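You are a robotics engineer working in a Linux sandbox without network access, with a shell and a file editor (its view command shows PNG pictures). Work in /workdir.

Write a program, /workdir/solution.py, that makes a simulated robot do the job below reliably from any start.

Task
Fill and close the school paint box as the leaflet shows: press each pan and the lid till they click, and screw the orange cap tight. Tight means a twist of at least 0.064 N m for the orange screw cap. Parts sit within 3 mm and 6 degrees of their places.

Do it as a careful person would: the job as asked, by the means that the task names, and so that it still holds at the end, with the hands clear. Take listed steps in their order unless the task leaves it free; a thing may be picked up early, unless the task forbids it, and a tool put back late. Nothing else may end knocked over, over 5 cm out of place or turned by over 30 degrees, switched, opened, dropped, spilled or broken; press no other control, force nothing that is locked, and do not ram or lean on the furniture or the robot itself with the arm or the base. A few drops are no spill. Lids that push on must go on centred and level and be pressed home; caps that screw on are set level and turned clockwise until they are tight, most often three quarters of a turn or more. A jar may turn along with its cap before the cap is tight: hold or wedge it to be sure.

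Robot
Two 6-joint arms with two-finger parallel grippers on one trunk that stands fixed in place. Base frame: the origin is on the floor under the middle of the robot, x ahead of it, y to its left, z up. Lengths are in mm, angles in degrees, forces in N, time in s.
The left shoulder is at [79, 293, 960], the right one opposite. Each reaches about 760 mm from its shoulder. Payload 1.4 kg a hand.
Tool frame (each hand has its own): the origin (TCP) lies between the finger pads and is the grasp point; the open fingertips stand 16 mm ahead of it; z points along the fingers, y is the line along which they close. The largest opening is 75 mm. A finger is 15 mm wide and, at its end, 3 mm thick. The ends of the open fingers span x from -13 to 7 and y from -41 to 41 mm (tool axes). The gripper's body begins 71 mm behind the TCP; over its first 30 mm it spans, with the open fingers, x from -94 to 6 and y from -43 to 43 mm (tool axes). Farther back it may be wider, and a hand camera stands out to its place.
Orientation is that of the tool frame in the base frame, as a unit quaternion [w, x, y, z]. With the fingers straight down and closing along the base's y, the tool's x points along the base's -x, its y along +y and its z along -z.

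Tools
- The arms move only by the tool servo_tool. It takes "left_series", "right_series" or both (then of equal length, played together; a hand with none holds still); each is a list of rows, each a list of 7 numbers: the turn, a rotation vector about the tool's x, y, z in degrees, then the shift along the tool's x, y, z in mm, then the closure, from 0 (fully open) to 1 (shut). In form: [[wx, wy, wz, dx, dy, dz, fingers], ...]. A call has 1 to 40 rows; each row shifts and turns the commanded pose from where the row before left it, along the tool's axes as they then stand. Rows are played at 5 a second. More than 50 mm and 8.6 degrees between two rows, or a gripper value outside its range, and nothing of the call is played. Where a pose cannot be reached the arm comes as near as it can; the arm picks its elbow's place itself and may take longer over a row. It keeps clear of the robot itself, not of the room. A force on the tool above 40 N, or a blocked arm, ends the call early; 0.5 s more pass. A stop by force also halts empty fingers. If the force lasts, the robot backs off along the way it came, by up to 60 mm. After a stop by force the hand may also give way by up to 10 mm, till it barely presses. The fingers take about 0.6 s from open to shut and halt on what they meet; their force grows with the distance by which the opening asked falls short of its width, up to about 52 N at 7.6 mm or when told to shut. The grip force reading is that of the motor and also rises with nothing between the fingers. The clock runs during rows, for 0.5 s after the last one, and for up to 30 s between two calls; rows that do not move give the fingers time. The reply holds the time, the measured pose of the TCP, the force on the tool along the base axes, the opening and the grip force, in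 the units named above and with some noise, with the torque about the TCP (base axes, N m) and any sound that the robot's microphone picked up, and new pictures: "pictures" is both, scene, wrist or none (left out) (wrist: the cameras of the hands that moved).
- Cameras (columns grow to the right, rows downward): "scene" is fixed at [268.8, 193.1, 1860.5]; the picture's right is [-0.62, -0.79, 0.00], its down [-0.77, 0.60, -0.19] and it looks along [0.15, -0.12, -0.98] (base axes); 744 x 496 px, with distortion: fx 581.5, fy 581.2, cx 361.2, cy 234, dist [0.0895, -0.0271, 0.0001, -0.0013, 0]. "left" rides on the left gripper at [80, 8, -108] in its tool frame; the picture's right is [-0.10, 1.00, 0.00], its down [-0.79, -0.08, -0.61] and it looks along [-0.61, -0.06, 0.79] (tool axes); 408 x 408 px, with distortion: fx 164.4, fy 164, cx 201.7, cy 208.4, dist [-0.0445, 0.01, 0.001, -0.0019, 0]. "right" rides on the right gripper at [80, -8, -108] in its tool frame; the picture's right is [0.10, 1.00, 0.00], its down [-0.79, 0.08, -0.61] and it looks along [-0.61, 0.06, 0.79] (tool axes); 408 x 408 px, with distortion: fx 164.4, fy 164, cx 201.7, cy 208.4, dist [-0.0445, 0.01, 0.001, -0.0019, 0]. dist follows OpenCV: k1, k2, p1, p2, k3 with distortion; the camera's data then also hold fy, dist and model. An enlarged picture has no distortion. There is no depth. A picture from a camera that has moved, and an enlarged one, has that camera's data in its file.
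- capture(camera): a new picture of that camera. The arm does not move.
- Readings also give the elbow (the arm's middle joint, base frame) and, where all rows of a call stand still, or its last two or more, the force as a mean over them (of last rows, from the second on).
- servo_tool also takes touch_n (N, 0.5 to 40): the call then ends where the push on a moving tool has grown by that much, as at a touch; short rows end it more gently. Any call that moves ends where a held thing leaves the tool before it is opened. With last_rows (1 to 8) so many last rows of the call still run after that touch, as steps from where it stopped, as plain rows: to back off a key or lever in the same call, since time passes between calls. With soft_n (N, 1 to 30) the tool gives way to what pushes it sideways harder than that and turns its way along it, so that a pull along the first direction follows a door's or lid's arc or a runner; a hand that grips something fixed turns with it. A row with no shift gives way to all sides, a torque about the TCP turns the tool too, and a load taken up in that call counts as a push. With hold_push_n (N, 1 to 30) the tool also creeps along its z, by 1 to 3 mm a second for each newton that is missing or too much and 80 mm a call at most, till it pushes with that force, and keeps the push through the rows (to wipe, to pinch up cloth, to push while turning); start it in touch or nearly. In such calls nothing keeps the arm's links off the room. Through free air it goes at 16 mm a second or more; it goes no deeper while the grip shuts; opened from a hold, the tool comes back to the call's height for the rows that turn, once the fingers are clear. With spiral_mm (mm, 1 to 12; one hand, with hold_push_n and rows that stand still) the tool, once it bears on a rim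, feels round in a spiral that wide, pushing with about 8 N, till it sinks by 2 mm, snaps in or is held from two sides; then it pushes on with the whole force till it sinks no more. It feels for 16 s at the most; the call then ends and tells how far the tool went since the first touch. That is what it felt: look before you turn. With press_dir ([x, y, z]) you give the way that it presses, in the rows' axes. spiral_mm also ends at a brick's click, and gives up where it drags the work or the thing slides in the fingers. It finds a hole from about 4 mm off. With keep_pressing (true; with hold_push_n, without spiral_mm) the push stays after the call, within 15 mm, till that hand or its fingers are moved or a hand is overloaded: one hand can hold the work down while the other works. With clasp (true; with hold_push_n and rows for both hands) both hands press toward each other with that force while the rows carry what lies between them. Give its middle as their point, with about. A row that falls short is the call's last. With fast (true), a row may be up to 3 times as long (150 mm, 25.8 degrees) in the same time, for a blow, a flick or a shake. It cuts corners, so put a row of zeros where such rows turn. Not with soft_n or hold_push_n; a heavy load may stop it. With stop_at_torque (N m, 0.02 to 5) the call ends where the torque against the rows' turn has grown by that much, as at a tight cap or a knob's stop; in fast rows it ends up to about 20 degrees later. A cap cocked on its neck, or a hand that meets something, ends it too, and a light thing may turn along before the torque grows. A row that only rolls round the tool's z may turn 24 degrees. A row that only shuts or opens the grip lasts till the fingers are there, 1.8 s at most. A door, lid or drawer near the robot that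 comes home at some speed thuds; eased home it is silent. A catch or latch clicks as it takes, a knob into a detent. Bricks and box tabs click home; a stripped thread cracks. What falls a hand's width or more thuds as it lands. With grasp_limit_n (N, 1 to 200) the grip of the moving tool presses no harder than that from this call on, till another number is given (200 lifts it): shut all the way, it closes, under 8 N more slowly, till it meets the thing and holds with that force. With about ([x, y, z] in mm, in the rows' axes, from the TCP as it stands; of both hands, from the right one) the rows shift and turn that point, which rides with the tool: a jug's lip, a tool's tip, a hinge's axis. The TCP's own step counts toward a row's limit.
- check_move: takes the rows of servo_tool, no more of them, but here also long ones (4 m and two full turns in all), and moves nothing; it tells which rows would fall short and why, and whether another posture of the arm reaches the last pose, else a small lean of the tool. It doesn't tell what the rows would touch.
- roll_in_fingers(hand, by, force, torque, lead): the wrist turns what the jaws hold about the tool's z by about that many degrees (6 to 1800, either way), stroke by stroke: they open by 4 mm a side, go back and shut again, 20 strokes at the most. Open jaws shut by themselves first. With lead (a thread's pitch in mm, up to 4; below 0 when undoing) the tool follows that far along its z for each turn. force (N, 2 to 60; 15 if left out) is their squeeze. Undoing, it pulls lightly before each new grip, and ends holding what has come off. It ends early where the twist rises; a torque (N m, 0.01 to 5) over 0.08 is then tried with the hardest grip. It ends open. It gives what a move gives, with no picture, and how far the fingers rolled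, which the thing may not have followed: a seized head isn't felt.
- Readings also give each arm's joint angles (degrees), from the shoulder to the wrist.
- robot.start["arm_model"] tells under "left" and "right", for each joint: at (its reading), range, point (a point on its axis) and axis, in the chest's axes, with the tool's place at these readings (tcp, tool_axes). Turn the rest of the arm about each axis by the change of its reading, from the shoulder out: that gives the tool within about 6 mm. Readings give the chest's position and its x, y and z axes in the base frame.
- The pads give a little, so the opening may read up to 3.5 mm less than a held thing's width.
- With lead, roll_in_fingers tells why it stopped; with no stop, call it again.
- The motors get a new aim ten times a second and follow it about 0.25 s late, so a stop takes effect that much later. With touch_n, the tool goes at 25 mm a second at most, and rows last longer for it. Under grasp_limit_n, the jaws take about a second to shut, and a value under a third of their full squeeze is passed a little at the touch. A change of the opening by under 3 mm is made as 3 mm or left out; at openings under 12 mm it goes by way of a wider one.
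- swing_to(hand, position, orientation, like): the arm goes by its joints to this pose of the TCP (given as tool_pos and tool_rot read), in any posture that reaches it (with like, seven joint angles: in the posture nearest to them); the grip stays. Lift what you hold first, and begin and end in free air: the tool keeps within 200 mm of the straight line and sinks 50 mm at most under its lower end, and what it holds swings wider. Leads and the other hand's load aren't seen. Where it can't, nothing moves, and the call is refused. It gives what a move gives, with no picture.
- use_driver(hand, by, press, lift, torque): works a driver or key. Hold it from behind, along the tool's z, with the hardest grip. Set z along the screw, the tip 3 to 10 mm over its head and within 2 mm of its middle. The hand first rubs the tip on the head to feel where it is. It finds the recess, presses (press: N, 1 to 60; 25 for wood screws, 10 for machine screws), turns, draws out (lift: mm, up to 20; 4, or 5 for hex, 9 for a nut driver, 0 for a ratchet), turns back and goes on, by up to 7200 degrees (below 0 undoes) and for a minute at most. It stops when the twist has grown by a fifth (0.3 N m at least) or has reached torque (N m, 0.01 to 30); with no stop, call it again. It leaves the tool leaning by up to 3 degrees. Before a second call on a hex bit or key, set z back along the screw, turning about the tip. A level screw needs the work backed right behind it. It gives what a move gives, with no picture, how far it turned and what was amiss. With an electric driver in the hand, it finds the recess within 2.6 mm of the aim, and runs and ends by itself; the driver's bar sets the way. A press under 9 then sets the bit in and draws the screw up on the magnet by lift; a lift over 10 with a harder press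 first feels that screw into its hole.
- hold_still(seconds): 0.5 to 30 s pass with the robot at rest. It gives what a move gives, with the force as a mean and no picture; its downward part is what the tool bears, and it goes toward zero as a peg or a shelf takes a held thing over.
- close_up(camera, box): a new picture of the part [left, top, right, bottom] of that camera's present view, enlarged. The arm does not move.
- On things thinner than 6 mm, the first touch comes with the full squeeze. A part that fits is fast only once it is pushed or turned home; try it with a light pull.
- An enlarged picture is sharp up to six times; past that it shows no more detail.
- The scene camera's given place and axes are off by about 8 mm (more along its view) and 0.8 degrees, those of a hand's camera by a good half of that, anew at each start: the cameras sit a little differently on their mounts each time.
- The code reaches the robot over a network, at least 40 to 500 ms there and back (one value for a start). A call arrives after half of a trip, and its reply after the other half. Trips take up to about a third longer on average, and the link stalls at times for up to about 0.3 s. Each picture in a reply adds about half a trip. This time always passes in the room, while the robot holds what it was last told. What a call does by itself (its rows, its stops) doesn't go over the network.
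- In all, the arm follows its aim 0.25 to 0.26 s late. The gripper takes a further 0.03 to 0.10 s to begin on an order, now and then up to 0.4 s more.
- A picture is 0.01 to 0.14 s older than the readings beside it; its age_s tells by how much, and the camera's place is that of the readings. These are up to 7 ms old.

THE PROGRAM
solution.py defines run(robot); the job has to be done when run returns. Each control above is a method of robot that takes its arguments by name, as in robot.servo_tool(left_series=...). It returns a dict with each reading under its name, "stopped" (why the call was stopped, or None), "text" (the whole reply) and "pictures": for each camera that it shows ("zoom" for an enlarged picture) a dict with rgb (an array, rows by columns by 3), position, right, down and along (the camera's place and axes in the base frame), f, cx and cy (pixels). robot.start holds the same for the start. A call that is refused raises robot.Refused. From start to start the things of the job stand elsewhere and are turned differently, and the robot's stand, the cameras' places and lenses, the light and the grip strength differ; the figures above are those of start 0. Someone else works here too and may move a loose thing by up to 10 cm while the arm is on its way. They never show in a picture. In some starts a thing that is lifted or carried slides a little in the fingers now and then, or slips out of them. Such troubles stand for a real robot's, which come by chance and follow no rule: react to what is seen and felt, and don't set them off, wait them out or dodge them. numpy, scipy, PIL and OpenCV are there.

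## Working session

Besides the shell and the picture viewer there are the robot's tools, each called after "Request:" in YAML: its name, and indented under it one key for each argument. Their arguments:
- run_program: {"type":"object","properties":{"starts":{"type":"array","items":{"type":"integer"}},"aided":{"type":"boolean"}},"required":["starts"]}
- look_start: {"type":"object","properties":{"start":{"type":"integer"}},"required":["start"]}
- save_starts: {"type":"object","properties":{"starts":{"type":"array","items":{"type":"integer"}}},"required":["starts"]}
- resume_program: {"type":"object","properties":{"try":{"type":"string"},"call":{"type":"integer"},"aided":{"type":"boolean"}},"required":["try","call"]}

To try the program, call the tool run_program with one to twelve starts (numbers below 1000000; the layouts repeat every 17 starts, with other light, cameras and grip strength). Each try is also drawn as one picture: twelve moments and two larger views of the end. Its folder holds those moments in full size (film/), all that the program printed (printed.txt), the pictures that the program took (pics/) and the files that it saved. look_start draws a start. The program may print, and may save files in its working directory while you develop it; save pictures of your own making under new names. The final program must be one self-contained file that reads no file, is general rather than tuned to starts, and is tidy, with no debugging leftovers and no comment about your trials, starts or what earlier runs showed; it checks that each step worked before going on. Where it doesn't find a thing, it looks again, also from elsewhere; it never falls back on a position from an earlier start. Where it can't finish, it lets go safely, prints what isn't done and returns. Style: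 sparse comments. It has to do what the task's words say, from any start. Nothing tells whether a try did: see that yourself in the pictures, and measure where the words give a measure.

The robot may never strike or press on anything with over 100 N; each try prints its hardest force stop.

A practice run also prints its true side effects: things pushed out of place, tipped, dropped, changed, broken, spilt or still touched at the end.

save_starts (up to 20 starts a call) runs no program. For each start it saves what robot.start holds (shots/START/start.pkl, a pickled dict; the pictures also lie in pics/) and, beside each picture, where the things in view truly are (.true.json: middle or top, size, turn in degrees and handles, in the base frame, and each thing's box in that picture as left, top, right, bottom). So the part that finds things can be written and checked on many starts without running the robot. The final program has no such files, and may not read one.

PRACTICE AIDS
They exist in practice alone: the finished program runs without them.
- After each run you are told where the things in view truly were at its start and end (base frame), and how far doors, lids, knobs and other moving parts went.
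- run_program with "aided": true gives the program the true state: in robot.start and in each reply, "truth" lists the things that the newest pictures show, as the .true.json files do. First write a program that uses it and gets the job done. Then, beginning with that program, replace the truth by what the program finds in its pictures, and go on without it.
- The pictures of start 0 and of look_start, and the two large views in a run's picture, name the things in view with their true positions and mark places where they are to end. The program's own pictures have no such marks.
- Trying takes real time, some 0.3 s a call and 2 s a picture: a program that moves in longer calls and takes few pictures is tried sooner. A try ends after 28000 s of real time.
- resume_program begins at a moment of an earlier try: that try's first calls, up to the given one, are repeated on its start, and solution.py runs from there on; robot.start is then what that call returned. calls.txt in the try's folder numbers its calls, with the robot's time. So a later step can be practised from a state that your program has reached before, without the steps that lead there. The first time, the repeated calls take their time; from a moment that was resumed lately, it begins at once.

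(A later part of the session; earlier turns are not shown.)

```bash
cd /workdir && cat src/45_search.py src/46_spot.py
```

```text
# ---------------------------------------------------------------- finding a part's pose

def turned_up(ups, step):
    """Orientations that bring each of these directions of a part to the top, at every yaw."""
    axis = np.cross(ups, Z) + 1e-6 * X
    upright = Rotation.from_rotvec(unit(axis) * np.arccos(np.clip(ups[:, 2:], -1, 1))).as_matrix()
    return (rot(Z, np.arange(0, 360, step) * DEG)[:, None] @ upright).reshape(-1, 3, 3)


def sphere(n):
    k = np.arange(n) + 0.5
    z = 1 - 2 * k / n
    return np.c_[np.sqrt(1 - z * z) * np.cos(2.39996 * k), np.sqrt(1 - z * z) * np.sin(2.39996 * k), z]


def angle_between(a, b, turns):
    """The least angle from orientations a to b, for a part that these turns leave unchanged."""
    trace = np.einsum("...ij,kij->...k", a, b @ turns)
    return np.arccos(np.clip((trace.max(-1) - 1) / 2, -1, 1))


def distinct(orientations, turns, apart, most=None):
    kept, left = [], np.arange(len(orientations))
    while len(left) and len(kept) != most:
        kept.append(left[0])
        left = left[angle_between(orientations[left], orientations[left[0]], turns) > apart]
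    return np.array(kept)


class Patch:
    """How clearly edges of each direction show in a view around a point, as seen straight along the ray to it."""

    CELL, SIZE, WAYS = 0.75, 124, 8

    def __init__(self, view, point):
        self.eye, self.point = view.eye, point
        self.ahead, self.distance = unit(point - view.eye), norm(point - view.eye)
        first = unit(np.cross(view.cam[:3, 1], self.ahead))
        self.axes = np.array([first, np.cross(self.ahead, first)])
        half = self.CELL * self.SIZE / 2
        uv = view.pixels(point + grid((-half, -half), (half, half), 0, self.CELL)[..., :2] @ self.axes)[0]
        blur = max(0.35 * self.CELL * view.f / self.distance, 0.1)
        rgb = view.sample(cv2.GaussianBlur(view.rgb, (0, 0), blur), uv)
        self.seen = cv2.erode((view.sample(view.clear, uv) > 0.99).astype(np.float32), np.ones((3, 3)))
        slopes = np.gradient(rgb, axis=(0, 1))
        whole = np.sqrt((slopes[0] ** 2 + slopes[1] ** 2).sum(-1)) + 1e-6
        floor = 3 * np.median(whole[self.seen > 0]) if self.seen.any() else 1
        self.maps = []
        for angle in np.arange(self.WAYS) * np.pi / self.WAYS:
            across = norm(np.cos(angle) * slopes[0] + np.sin(angle) * slopes[1])
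            clear = (across ** 2 / (across ** 2 + floor ** 2) * (across / whole) ** 8).astype(np.float32)
            clear = cv2.GaussianBlur(cv2.dilate(clear, np.ones((3, 3))), (0, 0), 1)
            self.maps.append((clear - 0.3) * self.seen)
        self.maps = np.array(self.maps).ravel()

    def scan(self, sketch, orientations, reach):
        """For each orientation the best score within reach, and the sideways shift that gives it."""
        points, along, _, _, _, seen = sketch.outline((self.eye - self.point) @ orientations)
        frames = np.swapaxes(orientations, 1, 2) @ np.c_[self.axes.T, self.ahead]
        order = np.argsort(~seen, 1, kind="stable")[:, :seen.sum(1).max()]
        points, along = (np.take_along_axis(v, order[..., None], 1) @ frames for v in (points, along))
        seen = np.take_along_axis(seen, order, 1) * norm(along[..., :2])
        cells = points[..., :2] / (1 + points[..., 2:] / self.distance) / self.CELL + self.SIZE / 2
        ways = np.round(np.arctan2(along[..., 0], -along[..., 1]) / np.pi * self.WAYS).astype(int) % self.WAYS
        steps = np.arange(-(reach // 1.5), reach // 1.5 + 1).astype(int) * 2
        shifts = np.array([s for s in itertools.product(steps, steps) if norm(s) * self.CELL <= reach])
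        index = (ways * self.SIZE ** 2 + cells.round() @ (self.SIZE, 1)).astype(np.int32)
        weights = seen.astype(np.float32)
        scores = np.array([(self.maps.take(index + s, mode="clip") * weights).sum(1) for s in shifts @ (self.SIZE, 1)])
        return scores.max(0), shifts[scores.argmax(0)] * self.CELL @ self.axes


@functools.cache
def orientations_of(sketch):
    """All ways in which a part can lie, and a factor that favours the flat ones."""
    flat = turned_up(np.r_[np.eye(3), -np.eye(3)], 7.5)
    every = np.r_[flat, turned_up(sphere(230), 360 / 27)]
    kept = distinct(every, sketch.turns, 5 * DEG)
    return every[kept], 1 + 0.08 * (kept < len(flat))


SKETCHES = {shape: Shape(shape.name, 2 * shape.half, pieces, turns) for shape, pieces, turns in (
    (PAN, [Block((21.5, 31.5, 14.2), 1, 0, 4.5)], ANY_WAY_UP),
    (WELL, [Block((34, 34, 18), 3.9, -3.65, 5), Drum(24, 7.3, 0.3, 9, 5), Mouth(21.3, 12.65, 1, 5)], spins(4)),
    (DABBER, [Block((36, 26, 18), 2.8, 0, 4.5)], ANY_WAY_UP),
    (ERASER, [Block((40, 18, 15), 2, 0, 4.5)], ANY_WAY_UP),
    (CAP, [Drum(31.7, 12, 1.4, 0, 4)], spins(24) + [turn @ rot(X, np.pi) for turn in spins(24)]))}


def search(shape, views, patches, reach=9.0):
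    """The best fit of a shape that lies any way up near the patches' point."""
    sketch = SKETCHES[shape]
    ways, favour = orientations_of(sketch)
    scores, shifts = map(np.array, zip(*(patch.scan(sketch, ways, reach) for patch in patches)))
    order, fits = np.argsort(-scores.sum(0) * favour), []
    axes = np.array([patch.axes for patch in patches])
    for k in order[distinct(ways[order], sketch.turns, 20 * DEG, 5)]:
        seen = np.einsum("vij,vj->vi", axes, shifts[:, k])
        shift = np.linalg.lstsq(np.r_[axes.reshape(-1, 3), 0.15 * np.eye(3)], np.r_[seen.ravel(), 0, 0, 0])[0]
        rest = np.array([(s - a.T @ a @ shift) @ v.cam[:3, :2] for s, a, v in zip(shifts[:, k], axes, views)])
        for flip in (np.eye(3), rot(X, np.pi))[:1 + (shape is PAN)]:
            fits.append(Fit(shape.edges, views, pose(ways[k] @ flip, patches[0].point + shift), sigmas(5, 10),
                            (2.5, 1.5, 1, 0.7), slack=1.5, shifts=rest))
    return max(fits, key=lambda fit: fit.merit)


def track(shape, view, place, spread, axis):
    """Finds a part near where it was, when it may have shifted, and turned a little about an axis."""
    fits = [Fit(shape.edges, [view], place, spread, (4, 3, 2, 1, 0.7) if shape in SKETCHES else (9, 6, 4, 3, 2, 1))]
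    if fits[0].share < 0.85:
        ways = rot(axis, np.arange(-24, 25, 6) * DEG) @ place[:3, :3]
        if shape in SKETCHES:
            scores, shifts = Patch(view, place[:3, 3]).scan(SKETCHES[shape], ways, 12)
            starts = [pose(ways[k], place[:3, 3] + shifts[k]) for k in np.argsort(-scores)[:2]]
        else:
            starts = pose(ways, place[:3, 3])
        fits += [Fit(shape.edges, [view], start, 2 * spread, (4, 3, 2, 1, 0.7), place) for start in starts]
    return max(fits, key=lambda fit: fit.merit)


def enclosed_spots(view, middle, reach, cell=1.25):
    """Points near the middle that edges surround as they would a small part, each with a score up to 1."""
    points = grid(middle[:2] - reach, middle[:2] + reach, 5, cell)
    rgb, seen = top_view(view, points)
    if not seen.any():
        return []
    seen = ndimage.binary_erosion(seen, iterations=4)
    slopes = np.gradient(cv2.GaussianBlur(np.log(rgb + 12), (0, 0), 0.8), axis=(0, 1))
    whole = np.sqrt((slopes[0] ** 2 + slopes[1] ** 2).sum(-1)) + 1e-9
    floor, sides = max(4 * np.quantile(whole[seen], 0.4), 0.025) if seen.any() else 1, []
    for angle in np.arange(16) * np.pi / 8:
        way = np.array([np.cos(angle), np.sin(angle)])
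        across = norm(way[0] * slopes[0] + way[1] * slopes[1])
        clear = (across ** 2 / (across ** 2 + floor ** 2) * (across / whole) ** 2 * seen).astype(np.float32)
        ray = np.zeros((41, 41), np.uint8)
        ray[tuple((20 + np.outer(np.arange(5, 24) / cell, way)).round().astype(int).T)] = 1
        sides.append(cv2.dilate(clear, ray, borderValue=0))
    score = cv2.GaussianBlur(np.sort(sides, 0)[:6].mean(0), (0, 0), 4 / cell)
    peaks = (score == ndimage.maximum_filter(score, 25)) & (score > 0.12)
    return list(zip(score[peaks], points[peaks]))


def streak(view, middle, reach, channel, height):
    """The longest slender patch of strong red (channel 0), or of blue (2) beside the box: its length and its pose."""
    points = grid(middle[:2] - reach, middle[:2] + reach, height, 1.0)
    rgb, seen = top_view(view, points)
    if not seen.any():
        return 0, None
    rgb = rgb / np.median(rgb[seen] / rgb[seen].mean(-1, keepdims=True), 0)
    rival = rgb[..., 1:].max(-1) if channel == 0 else rgb[..., 0]
    ground = view.on_plane(view.pixels(points)[0], 5)
    beside = (abs(ground[..., :2]) > BOX_HALF + 6).any(-1) | (channel == 0)
    strong = seen & (rgb[..., channel] > 1.5 * rival + 4) & beside & ((points[..., 0] < 140) | (abs(points[..., 1]) > 280))
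    labels, count = ndimage.label(ndimage.binary_opening(strong, iterations=2))
    best = 0, None
    for k in range(1, count + 1):
        spots = points[labels == k]
        spread, axes = np.linalg.eigh(np.cov(spots[:, :2].T))
        width, length = np.sqrt(12 * spread)
        if length > max(2.4 * width, 45, best[0]) and width < 28:
            best = length, pose(rot(Z, np.arctan2(axes[1, 1], axes[0, 1])), spots.mean(0))
    return best


def cake_line(view, place):
    """How deep the dark line is that a cake on this pan's top would draw inside the rim, as a share of the brightness."""
    depths = []
    for out, along in ((X, Y), (-X, Y), (Y, X), (-Y, X)):
        points = 6 * Z + np.linspace(-0.7, 0.7, 40)[:, None] * along * PAN.half + out * PAN.half
        rgb, seen = top_view(view, apply(place, points + np.arange(-4.5, 0.1, 0.15)[:, None, None] * out))
        if seen.all():
            level = rgb.mean((1, 2))
            brim = np.minimum(np.maximum.accumulate(level), np.maximum.accumulate(level[::-1])[::-1])
            depths.append((brim - level).max() / level.max())
    return max(depths, default=0.0)


# For the two long parts: the colour channel and height of their streak, and their likely poses in its frame.
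STREAKS = {BRUSH: (0, 14.0, [pose(rot(Y, way * np.pi / 2), (21 * way, 0, -2)) for way in (1, -1)]),
           LID: (2, 45.0, [pose(rot(Z, np.pi / 2) @ rot(X, lean * DEG), (0, 0, -28)) for lean in (0, -3, 3)])}


def fit_long(shape, views, point):
    channel, height, poses = STREAKS[shape]
    places = [streak(view, point, 110, channel, height)[1] for view in views]
    fits = [Fit(shape.edges, views, place @ way, sigmas(8, 4), (10, 8, 6, 4, 3, 2, 1.2), slack=1.5)
            for place in places if place is not None for way in poses]
    return max(fits, key=lambda fit: fit.merit, default=None)


HUES = {DABBER: (1.0, 0.82, 0.2), ERASER: (0.22, 0.62, 0.4), CAP: (1.0, 0.45, 0.18)}
PAINTS = {"white": (1.0, 1.0, 1.0), "yellow": (1.03, 0.84, 0.22), "orange": (1.0, 0.48, 0.22),
          "red": (0.78, 0.21, 0.22), "pink": (0.98, 0.57, 0.73), "purple": (0.45, 0.29, 0.66),
          "blue": (0.24, 0.37, 0.76), "teal": (0.19, 0.58, 0.63), "green": (0.26, 0.59, 0.3),
          "brown": (0.47, 0.32, 0.25), "grey": (0.58, 0.58, 0.63), "black": (0.24, 0.24, 0.25)}


def shows_hue(view, point, hue):
    rgb, seen = top_view(view, grid(point[:2] - 15, point[:2] + 15, point[2], 1.0))
    rgb = rgb[seen] / surroundings(view, point)
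    chroma = rgb / (rgb.sum(-1, keepdims=True) + 1e-3) - 1 / 3
    return np.sum((norm(chroma) > 0.08) & (unit(chroma) @ unit(hue - np.mean(hue)) > 0.95)) > 60


def paint_seen(view, place):
    """The colour of a pan's cake, with its white rim as 1, or None if the view does not show it."""
    colour = face_colour(view, place, PAN)
    rim, seen = top_view(view, apply(place, Edges.rectangle(6 * Z, (21, 31), 0, 1.0).points)[None])
    if colour is None or seen.mean() < 0.5:
        return None
    grey = surroundings(view, place[:3, 3])
    return colour / grey * grey.mean() / np.quantile(rim[seen].mean(-1), 0.87)


def identify(views, point):
    """The small part that lies at the point, as its shape and fit, or None."""
    patches, fits = [Patch(view, point) for view in views], {}
    for reach, shape in itertools.product((9, 18), SKETCHES):
        if shape not in HUES or any(shows_hue(view, point, HUES[shape]) for view in views):
            fit = search(shape, views, patches, reach)
            fits[shape] = max(fit, fits.get(shape, fit), key=lambda f: f.merit)
        found = max(fits, key=lambda s: fits[s].merit)
        if fits[found].share > (0.65 if shape is CAP else 0.85):
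            break
    fit = fits[found]
    if fit.share < 0.6:
        return None
    if found in (PAN, CAP) and is_flipped(found, views, fit):
        fit = Fit(found.edges, views, fit.pose @ pose(rot(X, np.pi)), sigmas(5, 10), (2.5, 1.5, 1, 0.7),
                  slack=1.5, shifts=fit.shifts)
    return found, fit


def face_colour(view, place, shape):
    """The colour in the middle of a part's top, or None if the view does not show it."""
    top = apply(place, grid(-0.5 * shape.half, 0.5 * shape.half, shape.half[2], 1.0))
    rgb, seen = top_view(view, top)
    if seen.mean() > 0.5 and unit(view.eye - place[:3, 3]) @ place[:3, 2] > 0.3:
        return np.median(rgb[seen], 0)
    return None


def is_flipped(shape, views, fit):
    """Whether top and bottom are mistaken for each other: a pan's top has its cake, and a cap is dark inside."""
    votes = []
    for (k, view), side in itertools.product(enumerate(views), (1, -1)):
        place = fit.seen_by(view, k) @ pose(rot(X, (side < 0) * np.pi))
        colour = face_colour(view, place, shape)
        if colour is None:
            continue
        around = surroundings(view, place[:3, 3])
        if shape is CAP:
            votes.append(side if colour[0] > 0.45 * around[0] else -side)
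        elif np.ptp(colour / around) > 0.25 * (colour / around).max():
            votes.append(3 * side)
        else:
            votes.append(side * np.clip(cake_line(view, place) / 0.02 - 1, -1, 3))
    return sum(votes) < 0 if votes else shape is CAP and fit.pose[2, 2] < 0


def surroundings(view, point):
    """The colour of the grey ground around a part."""
    ring = rot(Z, np.arange(60) * 6 * DEG) @ X * np.array([24, 28, 32])[:, None, None]
    rgb, seen = top_view(view, ring + point)
    return np.median(rgb[seen], 0) + 1 if seen.any() else np.full(3, 128.0)
```

```bash
cd /workdir && cat src/50_arm.py src/55_grasp.py src/57_steps.py src/58_plan.py
```

```text
# ---------------------------------------------------------------- one arm

STIFFNESS = np.array([80e3, 80e3, 80e3, 10e3, 10e3, 10e3])  # N mm per radian
JOINT_LOW, JOINT_HIGH = np.array([[-100, -25, 25, -76, -75, -113], [100, 100, 160, 76, 75, 113]]) * DEG
STRETCH = 505.0


def camera_pose(pic):
    axes = Rotation.from_matrix(np.transpose([pic["right"], pic["down"], pic["along"]]))
    return pose(axes.as_matrix(), pic["position"])


def between(a, b, shares):
    step, shares = gap(a, b), np.asarray(shares)[:, None]
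    return pose(Rotation.from_rotvec(shares * step[3:]).as_matrix() @ a[:3, :3], a[:3, 3] + shares * step[:3])


class Arm:
    """Moves and looks with one arm. Poses given to it are true ones, in the box's frame."""

    def __init__(self, robot, hand, box):
        self.robot, self.hand, self.clicks = robot, hand, 0
        self.note(robot.start)
        self.aim, self.asked = self.read, self.opening
        self.goal, self.trim, self.adrift, self.parked = self.q, np.zeros(6), True, False
        self.cal = Calibration(hand, box, inv(self.read) @ camera_pose(robot.start["pictures"][hand]))

    def note(self, reply):
        w, x, y, z = reply[self.hand + "_tool_rot"]
        self.read = pose(Rotation.from_quat([x, y, z, w]).as_matrix(), reply[self.hand + "_tool_pos"])
        self.q = joints(self.hand, self.read)[0]
        self.opening = reply[self.hand + "_gripper_width"]
        self.reply = reply
        self.listen(reply)

    def listen(self, reply):
        self.clicks += any(line.startswith("heard") and "snap" in line for line in reply["text"].splitlines())

    @property
    def tool(self):
        return self.cal.tool(self.q)

    def room(self, tool):
        """Joint readings for tool poses, and the margin to the arm's limits (mm or degrees; below 0: out of reach)."""
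        q, stretch = self.cal.joints(tool)
        return q, np.minimum(np.minimum(q - JOINT_LOW, JOINT_HIGH - q).min(-1) / DEG, STRETCH - stretch)

    def play(self, qs, opening=None, may_stop=False, **options):
        """Runs through these joint commands, one a row. If it may stop, returns why it did, or None."""
        self.asked = self.asked if opening is None else opening
        closure, aims, last = float(np.clip(1 - self.asked / OPEN, 0, 1)), [], self.aim
        for aim in chain(self.hand, np.asarray(qs))[0]:
            step = gap(last, aim)
            n = int(max(norm(step[:3]) / 48, norm(step[3:]) / (8.4 * DEG))) + 1
            aims += list(between(last, aim, np.arange(1, n + 1) / n))
            last = aim
        for first in range(0, len(aims), 40):
            part = np.array(aims[first:first + 40])
            steps = inv(np.r_[[self.aim], part[:-1]]) @ part
            rows = np.c_[log(steps) / DEG, steps[:, :3, 3], np.full(len(part), closure)].round(5)
            self.note(self.robot.servo_tool(**{self.hand + "_series": rows.tolist()}, **options))
            self.aim = part[-1]
            stop = self.reply["stopped"] or ("out of reach" if "out of reach" in self.reply["text"] else None)
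            if stop:
                self.aim, self.goal, self.trim, self.adrift = self.read, self.q, np.zeros(6), True
                if may_stop:
                    return stop
                raise Setback(stop)
        return None

    def anchor(self):
        """Sets the commanded pose outright: at the start and after a stop it is known only roughly."""
        x, y, z, w = Rotation.from_matrix(self.read[:3, :3]).as_quat().tolist()
        self.aim, self.goal, self.trim, self.adrift = self.read, self.q, np.zeros(6), False
        self.note(self.robot.swing_to(hand=self.hand, position=self.aim[:3, 3].tolist(), orientation=[w, x, y, z],
                                      like=self.reply[self.hand + "_joint angles"]))

    def follow(self, qs, opening=None, rest=1, **options):
        self.goal = qs[-1]
        return self.play(np.r_[qs, [qs[-1]] * rest].reshape(-1, 6) + self.trim if rest else qs + self.trim,
                         opening, **options)

    def line(self, start, end, pace):
        step = gap(start, end)
        n = int(max(norm(step[:3]) / pace, norm(step[3:]) / (7 * DEG))) + 1
        return self.cal.joints(between(start, end, np.arange(1, n + 1) / n))[0]

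    def slide(self, *tools, pace=20, **options):
        """Goes straight from pose to pose, by pace mm a row."""
        stops = (self.cal.tool(self.goal),) + tools
        return self.follow(np.concatenate([self.line(a, b, pace) for a, b in zip(stops, stops[1:])]), **options)

    def settle(self, within=0.7, tries=3):
        """Makes up for what the soft joints fall short of their goal."""
        for _ in range(tries):
            miss = gap(self.tool, self.cal.tool(self.goal))
            if norm(miss[:3]) < within and norm(miss[3:]) < 0.8 * DEG:
                break
            self.trim = self.trim + 0.8 * (self.goal - self.q)
            self.follow([self.goal])

    def nudge(self, step):
        """Adds a small step to all commands that follow."""
        tool = self.cal.tool(self.goal)
        self.trim = self.trim + self.cal.joints(moved(tool, step))[0] - self.cal.joints(tool)[0]

    def load(self, force, at, moment=(0, 0, 0)):
        """How far beyond its goal each joint must be sent for the tool to push with this force at a point."""
        wrench = np.r_[force, moment + np.cross(at - self.cal.tool(self.goal)[:3, 3], force)]
        return jacobian(self.hand, self.goal).T @ wrench / STIFFNESS

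    def press(self, at, forces):
        """Pushes down at a point, harder and harder, until something clicks."""
        trim, clicks = self.trim, self.clicks
        for force in forces:
            self.trim = trim + self.load(-force * Z, at)
            if self.follow([self.goal], may_stop=True) or self.clicks > clicks:
                break

    def wiggle_down(self, depth, radius, rows=14):
        """Sinks in small circles, so that the held part finds its opening."""
        tool, steps = self.cal.tool(self.goal), np.arange(1, rows + 1)
        radii = radius * np.minimum(1, (rows - steps) / 2)
        path = [moved(tool, (r * np.cos(1.6 * k), r * np.sin(1.6 * k), -depth * k / rows, 0, 0, 0.5 * DEG * r * np.sin(1.1 * k)))
                for k, r in zip(steps, radii)]
        self.follow(self.cal.joints(np.array(path))[0])

    def let_go(self, opening):
        """Takes the strain out of the arm, so that it drags nothing along, and opens the fingers."""
        self.goal = self.q
        self.trim = self.load(-1.5 * Z, self.tool[:3, 3])
        self.follow([self.goal], rest=0, may_stop=True)
        for _ in range(3):
            self.grip(opening, 2, may_stop=True)
            if self.opening > opening - 1.5:
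                break
        self.trim = np.zeros(6)

    def rise(self, height):
        self.slide(backed(self.cal.tool(self.goal), height), pace=12)

    def grip(self, opening, rows=1, **options):
        return self.play([joints(self.hand, self.aim)[0]] * rows, opening, **options)

    def look(self, points=None, margin=0.0):
        """An enlarged picture that holds the points, or the whole view."""
        lens, box = self.robot.start["pictures"][self.hand], np.array([0, 0, 408, 408])
        if points is not None:
            local = apply(inv(self.cal.camera(self.q)), np.reshape(points, (-1, 3)))
            depth = np.maximum(local[:, 2:], 20)
            flat = np.clip(local[:, :2] / depth, -1.5, 1.5)
            uv = flat * (1 + lens["dist"][0] * (flat ** 2).sum(1, keepdims=True)) * lens["f"] + (lens["cx"], lens["cy"])
            pad = margin * lens["f"] / depth * (1 + (flat ** 2).sum(1, keepdims=True))
            low, high = np.clip((uv - pad).min(0), 0, 408), np.clip((uv + pad).max(0), 0, 408)
            half = np.clip((high - low).max() / 2, 34, 204)
            middle = np.clip((low + high) / 2, half, 408 - half)
            box = np.r_[middle - half, middle + half]
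        reply = self.robot.close_up(camera=self.hand, box=[int(b) for b in box])
        self.listen(reply)
        pic = reply["pictures"]["zoom"]
        q = joints(self.hand, camera_pose(pic) @ inv(self.cal.seat))[0]
        view = View(pic, self.cal.camera(q))
        view.q, view.arm, view.tool, view.opening = q, self, self.cal.tool(q), self.opening
        view.block_fingers(view.tool, self.opening)
        return view

    def travel(self, tool, terrain, carried=None, opening=None, above=35.0, **options):
        """Goes by the joints to a pose in free air, raising the shoulder to stay above everything on the way."""
        if self.adrift:
            self.anchor()
        end = self.cal.joints(tool)[0]
        rough = self.cal.tool(self.goal + np.linspace(0, 1, 30)[:, None] * (end - self.goal))
        steps = gap(rough[:-1], rough[1:])
        n = int(np.maximum(norm(steps[:, :3]) / 40, norm(steps[:, 3:]) / (8 * DEG)).sum()) + 2
        qs = self.goal + np.linspace(0, 1, n + 1)[:, None] * (end - self.goal)
        points = hand_points(max(self.asked, opening or 0))
        points = points if carried is None else np.r_[points, carried]
        swept = apply(self.cal.tool(qs), points)
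        clear = terrain.clearance(swept)
        way = np.r_[0, np.cumsum(norm(np.diff(swept, axis=0)).max(1))]
        wanted = np.minimum(above, np.minimum(clear[0] + 0.5 * way, clear[-1] + 0.5 * (way[-1] - way)))
        lift = np.maximum(wanted - clear, 0)
        lift[1:-1] = np.maximum(lift, 0.6 * ndimage.maximum_filter1d(lift, 3))[1:-1]
        qs[:, 1] -= lift / np.maximum(norm(chain(self.hand, qs)[0][:, :2, 3] - arm_root(self.hand)[:2]) - 60, 120)
        self.trim = np.zeros(6)
        return self.follow(qs[1:], opening, **options)

    def vantages(self, target, distance, terrain, slant=20.0, above=25.0):
        """Tool poses that have the target in the picture, slant degrees off the fingers' direction."""
        yaw, tilt = np.meshgrid(np.arange(-135, 136, 15), np.arange(-30, 46, 7.5))
        turns = facing(yaw.ravel(), tilt.ravel())
        spot = self.cal.seat[:3, 3] + distance * (rot(Y, -slant * DEG) @ Z)
        tools = pose(turns, target - turns @ spot)
        q, margin = self.room(tools)
        good = (margin > 0) & (terrain.clearance(apply(tools, hand_points(self.asked))) > above)
        sight = unit(target - (tools @ self.cal.seat)[:, :3, 3])
        return tools[good], sight[good], abs(q - self.goal).max(-1)[good] / DEG

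    def find_fingers(self):
        """Learns the camera's seat from the open fingers in its picture."""
        mount = self.cal.mount()
        view = self.look(apply(self.tool, finger_sections(OPEN)[:, :3].reshape(-1, 3)), 6)
        view.cam, view.clear[2:-2, 2:-2] = mount, 1
        shift = carry_over(view.eye, np.zeros(3))
        outline = finger_outline(OPEN)
        fit = Fit(lambda *_: outline, [view], np.eye(4), shift @ np.diag(sigmas(5, 0.4) ** 2) @ shift.T,
                  (8, 6, 4, 3, 2, 1, 0.7, 0.5))
        if fit.share > 0.65:
            self.cal.add_mount(inv(fit.pose) @ mount, shift.T @ fit.info @ shift / 2)
        return fit.share > 0.65

    def find_box(self, view, edges, learn=True):
        """Corrects the view's camera pose by the box's edges in it. Returns whether they were found."""
        shift = carry_over(view.eye, np.zeros(3))
        doubt = shift @ self.cal.doubt(view.q) @ shift.T
        fit = Fit(lambda *_: edges, [view], np.eye(4), 4 * doubt, (4, 3, 2, 1, 1))
        if fit.share < 0.85 and fit.count > 150:
            for start in box_guesses(view, 50, 2.0)[:3]:
                wide = Fit(lambda *_: edges, [view], start, 9 * doubt + np.diag(sigmas(4, 1) ** 2), (8, 6, 4, 2, 1, 1), np.eye(4))
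                fit = max(fit, wide, key=lambda f: f.support)
        view.fit = fit
        if fit.share < 0.75 or fit.support < 60:
            return False
        shift = carry_over(view.eye, fit.pose[:3, 3])
        view.cam = inv(fit.pose) @ view.cam
        if learn:
            self.cal.add_camera(view.q, view.cam, shift.T @ fit.info @ shift)
        view.tool = view.cam @ inv(self.cal.mount())
        return True


# ---------------------------------------------------------------- ways to hold a part

PAD = np.array([(x, 0, z) for z in np.arange(TIP - 0.5, 3, -1.0) for x in np.arange(-16, 6, 1.0)
                if np.interp(-z, -FINGER[:, 0], FINGER[:, 1]) < x < 5])
NIP = np.array([0, 0, TIP - 4.5])
TURN_STEP = 7.5


YAWS, TILTS = np.arange(-180, 180, 15), np.arange(-37.5, 53, TURN_STEP)
RESTS = turned_up(np.r_[np.eye(3), -np.eye(3)], 15)  # row 6 * yaw + face


def tightness(clearance):
    return np.where(clearance > 1, 2 * np.exp(-(np.maximum(clearance, 1) - 1) / 1.5), np.inf)


def settling(shape, up):
    """For directions in a part's frame that point up: the face that ends on top, and a cost for the fall onto it."""
    reach = np.sort(abs(up) / shape.half, -1)
    axis = (abs(up) / shape.half).argmax(-1)
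    face = axis + 3 * (np.take_along_axis(up, axis[..., None], -1)[..., 0] < 0)
    slope, tall = reach[..., 1] / reach[..., 2], shape.half[axis] / shape.half.min()
    return face, np.where((slope < 0.56) & (tall < 2.7), 3 * slope + 0.5 * (tall - 1), np.inf), slope < 0.01


class Grasps:
    """Tool poses in a part's frame that pinch its body, with the width held and a cost for a poor hold.

    The stances are the pairs of a grasp and a tilt of the hand with which the part can be put on flat ground.
    """

    def __init__(self, shape):
        rows = [row for face in shape.pieces[0].faces() for row in self.pinches(shape, *face)]
        self.tools, self.widths, self.costs = map(np.array, zip(*rows))
        self.kinds = np.array([np.argmax(angle_between(RESTS, rest, shape.turns) < DEG) for rest in RESTS])
        hands, holds = facing(0, TILTS), inv(self.tools)
        turns = hands @ holds[:, None, :3, :3]
        face, fall, level = settling(shape, turns[..., 2, :])
        lowest = (apply(holds, np.concatenate(shape.hulls)) @ hands[:, 2].T).min(1)
        cost = fall + tightness((hand_points(30) @ hands[:, 2].T).min(0) - lowest)
        self.grasp, self.tilt = pairs = np.nonzero(np.isfinite(cost))
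        self.stance_costs, self.level = cost[pairs].astype(np.float32), level[pairs]
        nearness = np.einsum("pij,rij->pr", turns[pairs], RESTS) - 9 * (np.arange(len(RESTS)) % 6 != face[pairs][:, None])
        self.rests = self.kinds[(nearness.argmax(1) + 6 * YAWS[:, None] // 15) % len(RESTS)]

    @staticmethod
    def pinches(shape, axis, width, flat):
        close, u, v = np.roll(np.eye(3), -axis, 0)
        spots = [0 * X] + [way * k for way in (u, v, -u, -v) for k in abs(way) @ flat - np.arange(-1, 8, 1.5) if k > 1]
        sides = (1,) if (shape.turns @ close @ close).min() < -0.99 else (1, -1)
        hand = hand_points(width)
        for side, angle in itertools.product(sides, np.arange(0, 360, TURN_STEP) * DEG):
            ahead = rot(close, angle) @ u
            turn = np.c_[np.cross(side * close, ahead), side * close, ahead]
            for spot in spots + [-ahead * k for k in (-3, 2)]:
                pad = (PAD - NIP) @ turn.T + spot
                touch = np.clip((flat - abs(pad)).min(1) / 2 + 0.5, 0, 1)
                middle = touch @ pad / max(touch.sum(), 1)
                cost = 3 * max(0, 1 - touch.sum() / min(90, 2 * (flat @ u) * (flat @ v))) + norm(middle[:2]) / 8
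                if cost < 2.6:
                    tool = pose(turn, shape.pieces[0].centre + spot - turn @ NIP)
                    points = apply(tool, hand)
                    inside = [((points > hull.min(0) - 1) & (points < hull.max(0) + 1)).all(1).any() for hull in shape.hulls[1:]]
                    if not any(inside):
                        yield tool, width, cost


grasps_of = functools.cache(Grasps)


def way_out(tool):
    """The direction nearest to straight up in which the open fingers can leave a part."""
    closing = tool[..., :3, 1]
    return unit(Z - closing * closing[..., 2:])


def backed(tool, distance):
    return pose(tool[..., :3, :3], tool[..., :3, 3] + distance * way_out(tool))


def strain(arm, tools, widths, terrain, gaps, spare=0.0):
    """The cost of having the tool at these poses: infinite if out of reach or if the hand does not fit in.

    The hand has to fit with the jaws opened past the widths by each of the gaps but the last, which is only wished for.
    """
    widths, cost = np.broadcast_to(widths, tools.shape[:-2]), np.full(tools.shape[:-2], np.inf)
    margin, down = np.full(cost.shape, -1.0), tools[..., 2, 2] < -0.5
    margin[down] = arm.room(tools[down])[1] - spare
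    for width in np.unique(widths):
        some = (margin > 0) & (widths == width)
        poses = tools[some]
        *needed, wished = (terrain.clearance(apply(poses, hand_points(min(width + extra, OPEN)))) for extra in gaps)
        cost[some] = (tightness(np.min(needed, 0)) + np.minimum(tightness(wished) / 2, 1.2) + 2 * np.exp(-margin[some] / 5)
                      + 2 * (1 + poses[:, 2, 2]) + 4 * abs(poses[:, 2, 1]))
    return cost


# ---------------------------------------------------------------- the leaflet's steps

# goal: the part's pose in the box; depth: how far it goes into its place; grip: the squeeze that it is held with.
Step = collections.namedtuple("Step", "name shape goal depth grip")
ACROSS = rot(Z, np.pi / 2)
STEPS = [Step(colour + " pan", PAN, pose(ACROSS, (x, y, 12.5)), 5, 30)
         for colour, (x, y) in zip(PAINTS, itertools.product(PAN_ROWS, PAN_COLUMNS))]
STEPS += [Step("water well", WELL, pose(None, (39, -88, 17.65)), 8, 25),
          Step("cap", CAP, pose(None, (39, -88, 30)), 6.5, 15),
          Step("brush", BRUSH, pose(rot(X, -np.pi / 2), (BRUSH_LINE, 28, 17.5)), 7, 15),
          Step("eraser", ERASER, pose(ACROSS, (-51, -88, 12.5)), 4, 15),
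          Step("dabber", DABBER, pose(ACROSS, (-9, -88, 14)), 5, 8),
          Step("lid", LID, pose(None, (0, 0, 24)), 5.5, 50)]
CLICKING = (PAN, LID)


# ---------------------------------------------------------------- planning transfers

TRANSFER = 3.5  # the cost of picking a part up once more


def slant(tools):
    """The cost of fitting a part in with the hand leaning, when the camera sees the box at a flat angle."""
    return (np.arccos(np.clip(-tools[..., 2, 2], -1, 1)) / (30 * DEG)) ** 3


def free_spots(terrain, shape, near, most=14):
    """Places on the board with room to put a part down, beginning with those nearest to a point."""
    room = int(norm(np.sort(shape.half)[1:])) + 7
    spots = grid(BOARD[0] + room, BOARD[1] - room, 0, 6.0).reshape(-1, 3)
    spots = spots[terrain.widened(room).at(spots) < 1]
    spots, kept = spots[np.argsort(norm(spots - near))], []
    while len(spots) and len(kept) < most:
        kept.append(spots[0])
        spots = spots[norm(spots - spots[0]) > 35 + 4 * len(kept)]
    return np.reshape(kept, (-1, 3))


class Plan:
    """The cheapest chain of transfers that takes a part to its goal.

    On the way the part may be put down on the board, to be turned over or taken up by the other hand.
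    togo holds the cost that remains from each free spot and way of resting there.
    """

    def __init__(self, arms, terrain, shape, goal):
        self.arms, self.shape, self.grasps = arms, shape, grasps_of(shape)
        self.terrain, self.roomy, self.goals = terrain, terrain.widened(3), goal @ pose(shape.turns)
        self.spots = free_spots(terrain, shape, apply(inv(arms[0].cal.box), [(430, 0, 752)])[0])
        grasps, turns = self.grasps, facing(YAWS[:, None], TILTS)
        tools = self.goals[:, None] @ grasps.tools
        self.finish = np.array([(strain(arm, tools, grasps.widths, terrain, (1, 7), 2) + slant(tools)).min(0) for arm in arms])
        tools = pose(turns, self.spots[:, None, None] + 16 * Z - turns @ NIP)
        hands = np.array([strain(arm, tools, grasps.widths.max(), self.roomy, (10, 16), 6) for arm in arms], np.float32)
        stances = hands[..., grasps.tilt] + grasps.stance_costs
        self.togo = np.full((len(self.spots), len(RESTS)), np.inf, np.float32)
        for _ in range(4):
            self.onward = self.best_for_grasps((stances + self.togo[:, grasps.rests]).min((1, 2), initial=np.inf))
            held = np.minimum(self.finish, self.onward) + grasps.costs + TRANSFER
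            taken = (stances[..., grasps.level] + held[:, None, None, grasps.grasp[grasps.level]]).min(0)
            for togo, costs in zip(self.togo, taken):
                np.minimum.at(togo, grasps.rests[:, grasps.level].ravel(), costs.ravel().astype(np.float32))

    def best_for_grasps(self, costs):
        best = np.full(self.finish.shape, np.inf)
        for row, values in zip(best, costs):
            np.minimum.at(row, self.grasps.grasp, values.astype(float))
        return best

    def first_grasp(self, place, direct=True, shun=()):
        """The arm to begin with, the part's pose as that grasp counts it, and the grasp's number."""
        grasps, places = self.grasps, place @ pose(self.shape.turns)
        tools = places[:, None] @ grasps.tools
        costs = np.array([strain(arm, tools, grasps.widths, self.roomy, (0, 7, 14)) for arm in self.arms])
        costs += ((np.minimum(self.finish, self.onward) if direct else self.onward) + grasps.costs)[:, None]
        for failed in shun:
            costs += 1.5 * np.exp(-(norm(tools[..., :3, :3] - failed[:3, :3]).max(-1) / 0.3) ** 2)
        side, turn, grasp = np.unravel_index(costs.argmin(), costs.shape)
        self.cost = costs.min()
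        if not np.isfinite(self.cost):
            raise Failure(f"no hand can take the {self.shape.name} to its place")
        return self.arms[side], places[turn], grasp

    def to_goal(self, arm, hold, width):
        """The cost of taking the held part to its goal, and its pose there."""
        tools = self.goals @ inv(hold)
        costs = strain(arm, pose(None, Z) @ tools, width, self.terrain, (0, 7), -3) + slant(tools)
        return costs.min(), self.goals[costs.argmin()]

    def to_spot(self, arm, hold, width):
        """The cost of going on by way of the board, and the held part's pose as it is put down there."""
        closing = hold[1, :3]
        turns = RESTS[:, None] @ rot(closing, np.arange(-45, 46, TURN_STEP) * DEG)
        face, fall, _ = settling(self.shape, turns[..., 2, :])
        rest, lean = np.nonzero((face == np.arange(len(RESTS))[:, None] % 6) & np.isfinite(fall) & (abs(turns @ closing)[..., 2] < 0.3))
        turns = turns[rest, lean]
        heights = -(turns[:, 2] @ np.concatenate(self.shape.hulls).T).min(1)
        places = pose(turns, self.spots[:, None] + heights[:, None] * Z)
        costs = strain(arm, places @ inv(hold), width, self.roomy, (0, 10, 16), 2) + fall[rest, lean]
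        costs += np.minimum(self.togo[:, self.grasps.kinds[rest]], 99)
        if not np.isfinite(costs).any():
            return np.inf, None
        return costs.min(), places[np.unravel_index(costs.argmin(), costs.shape)]
```

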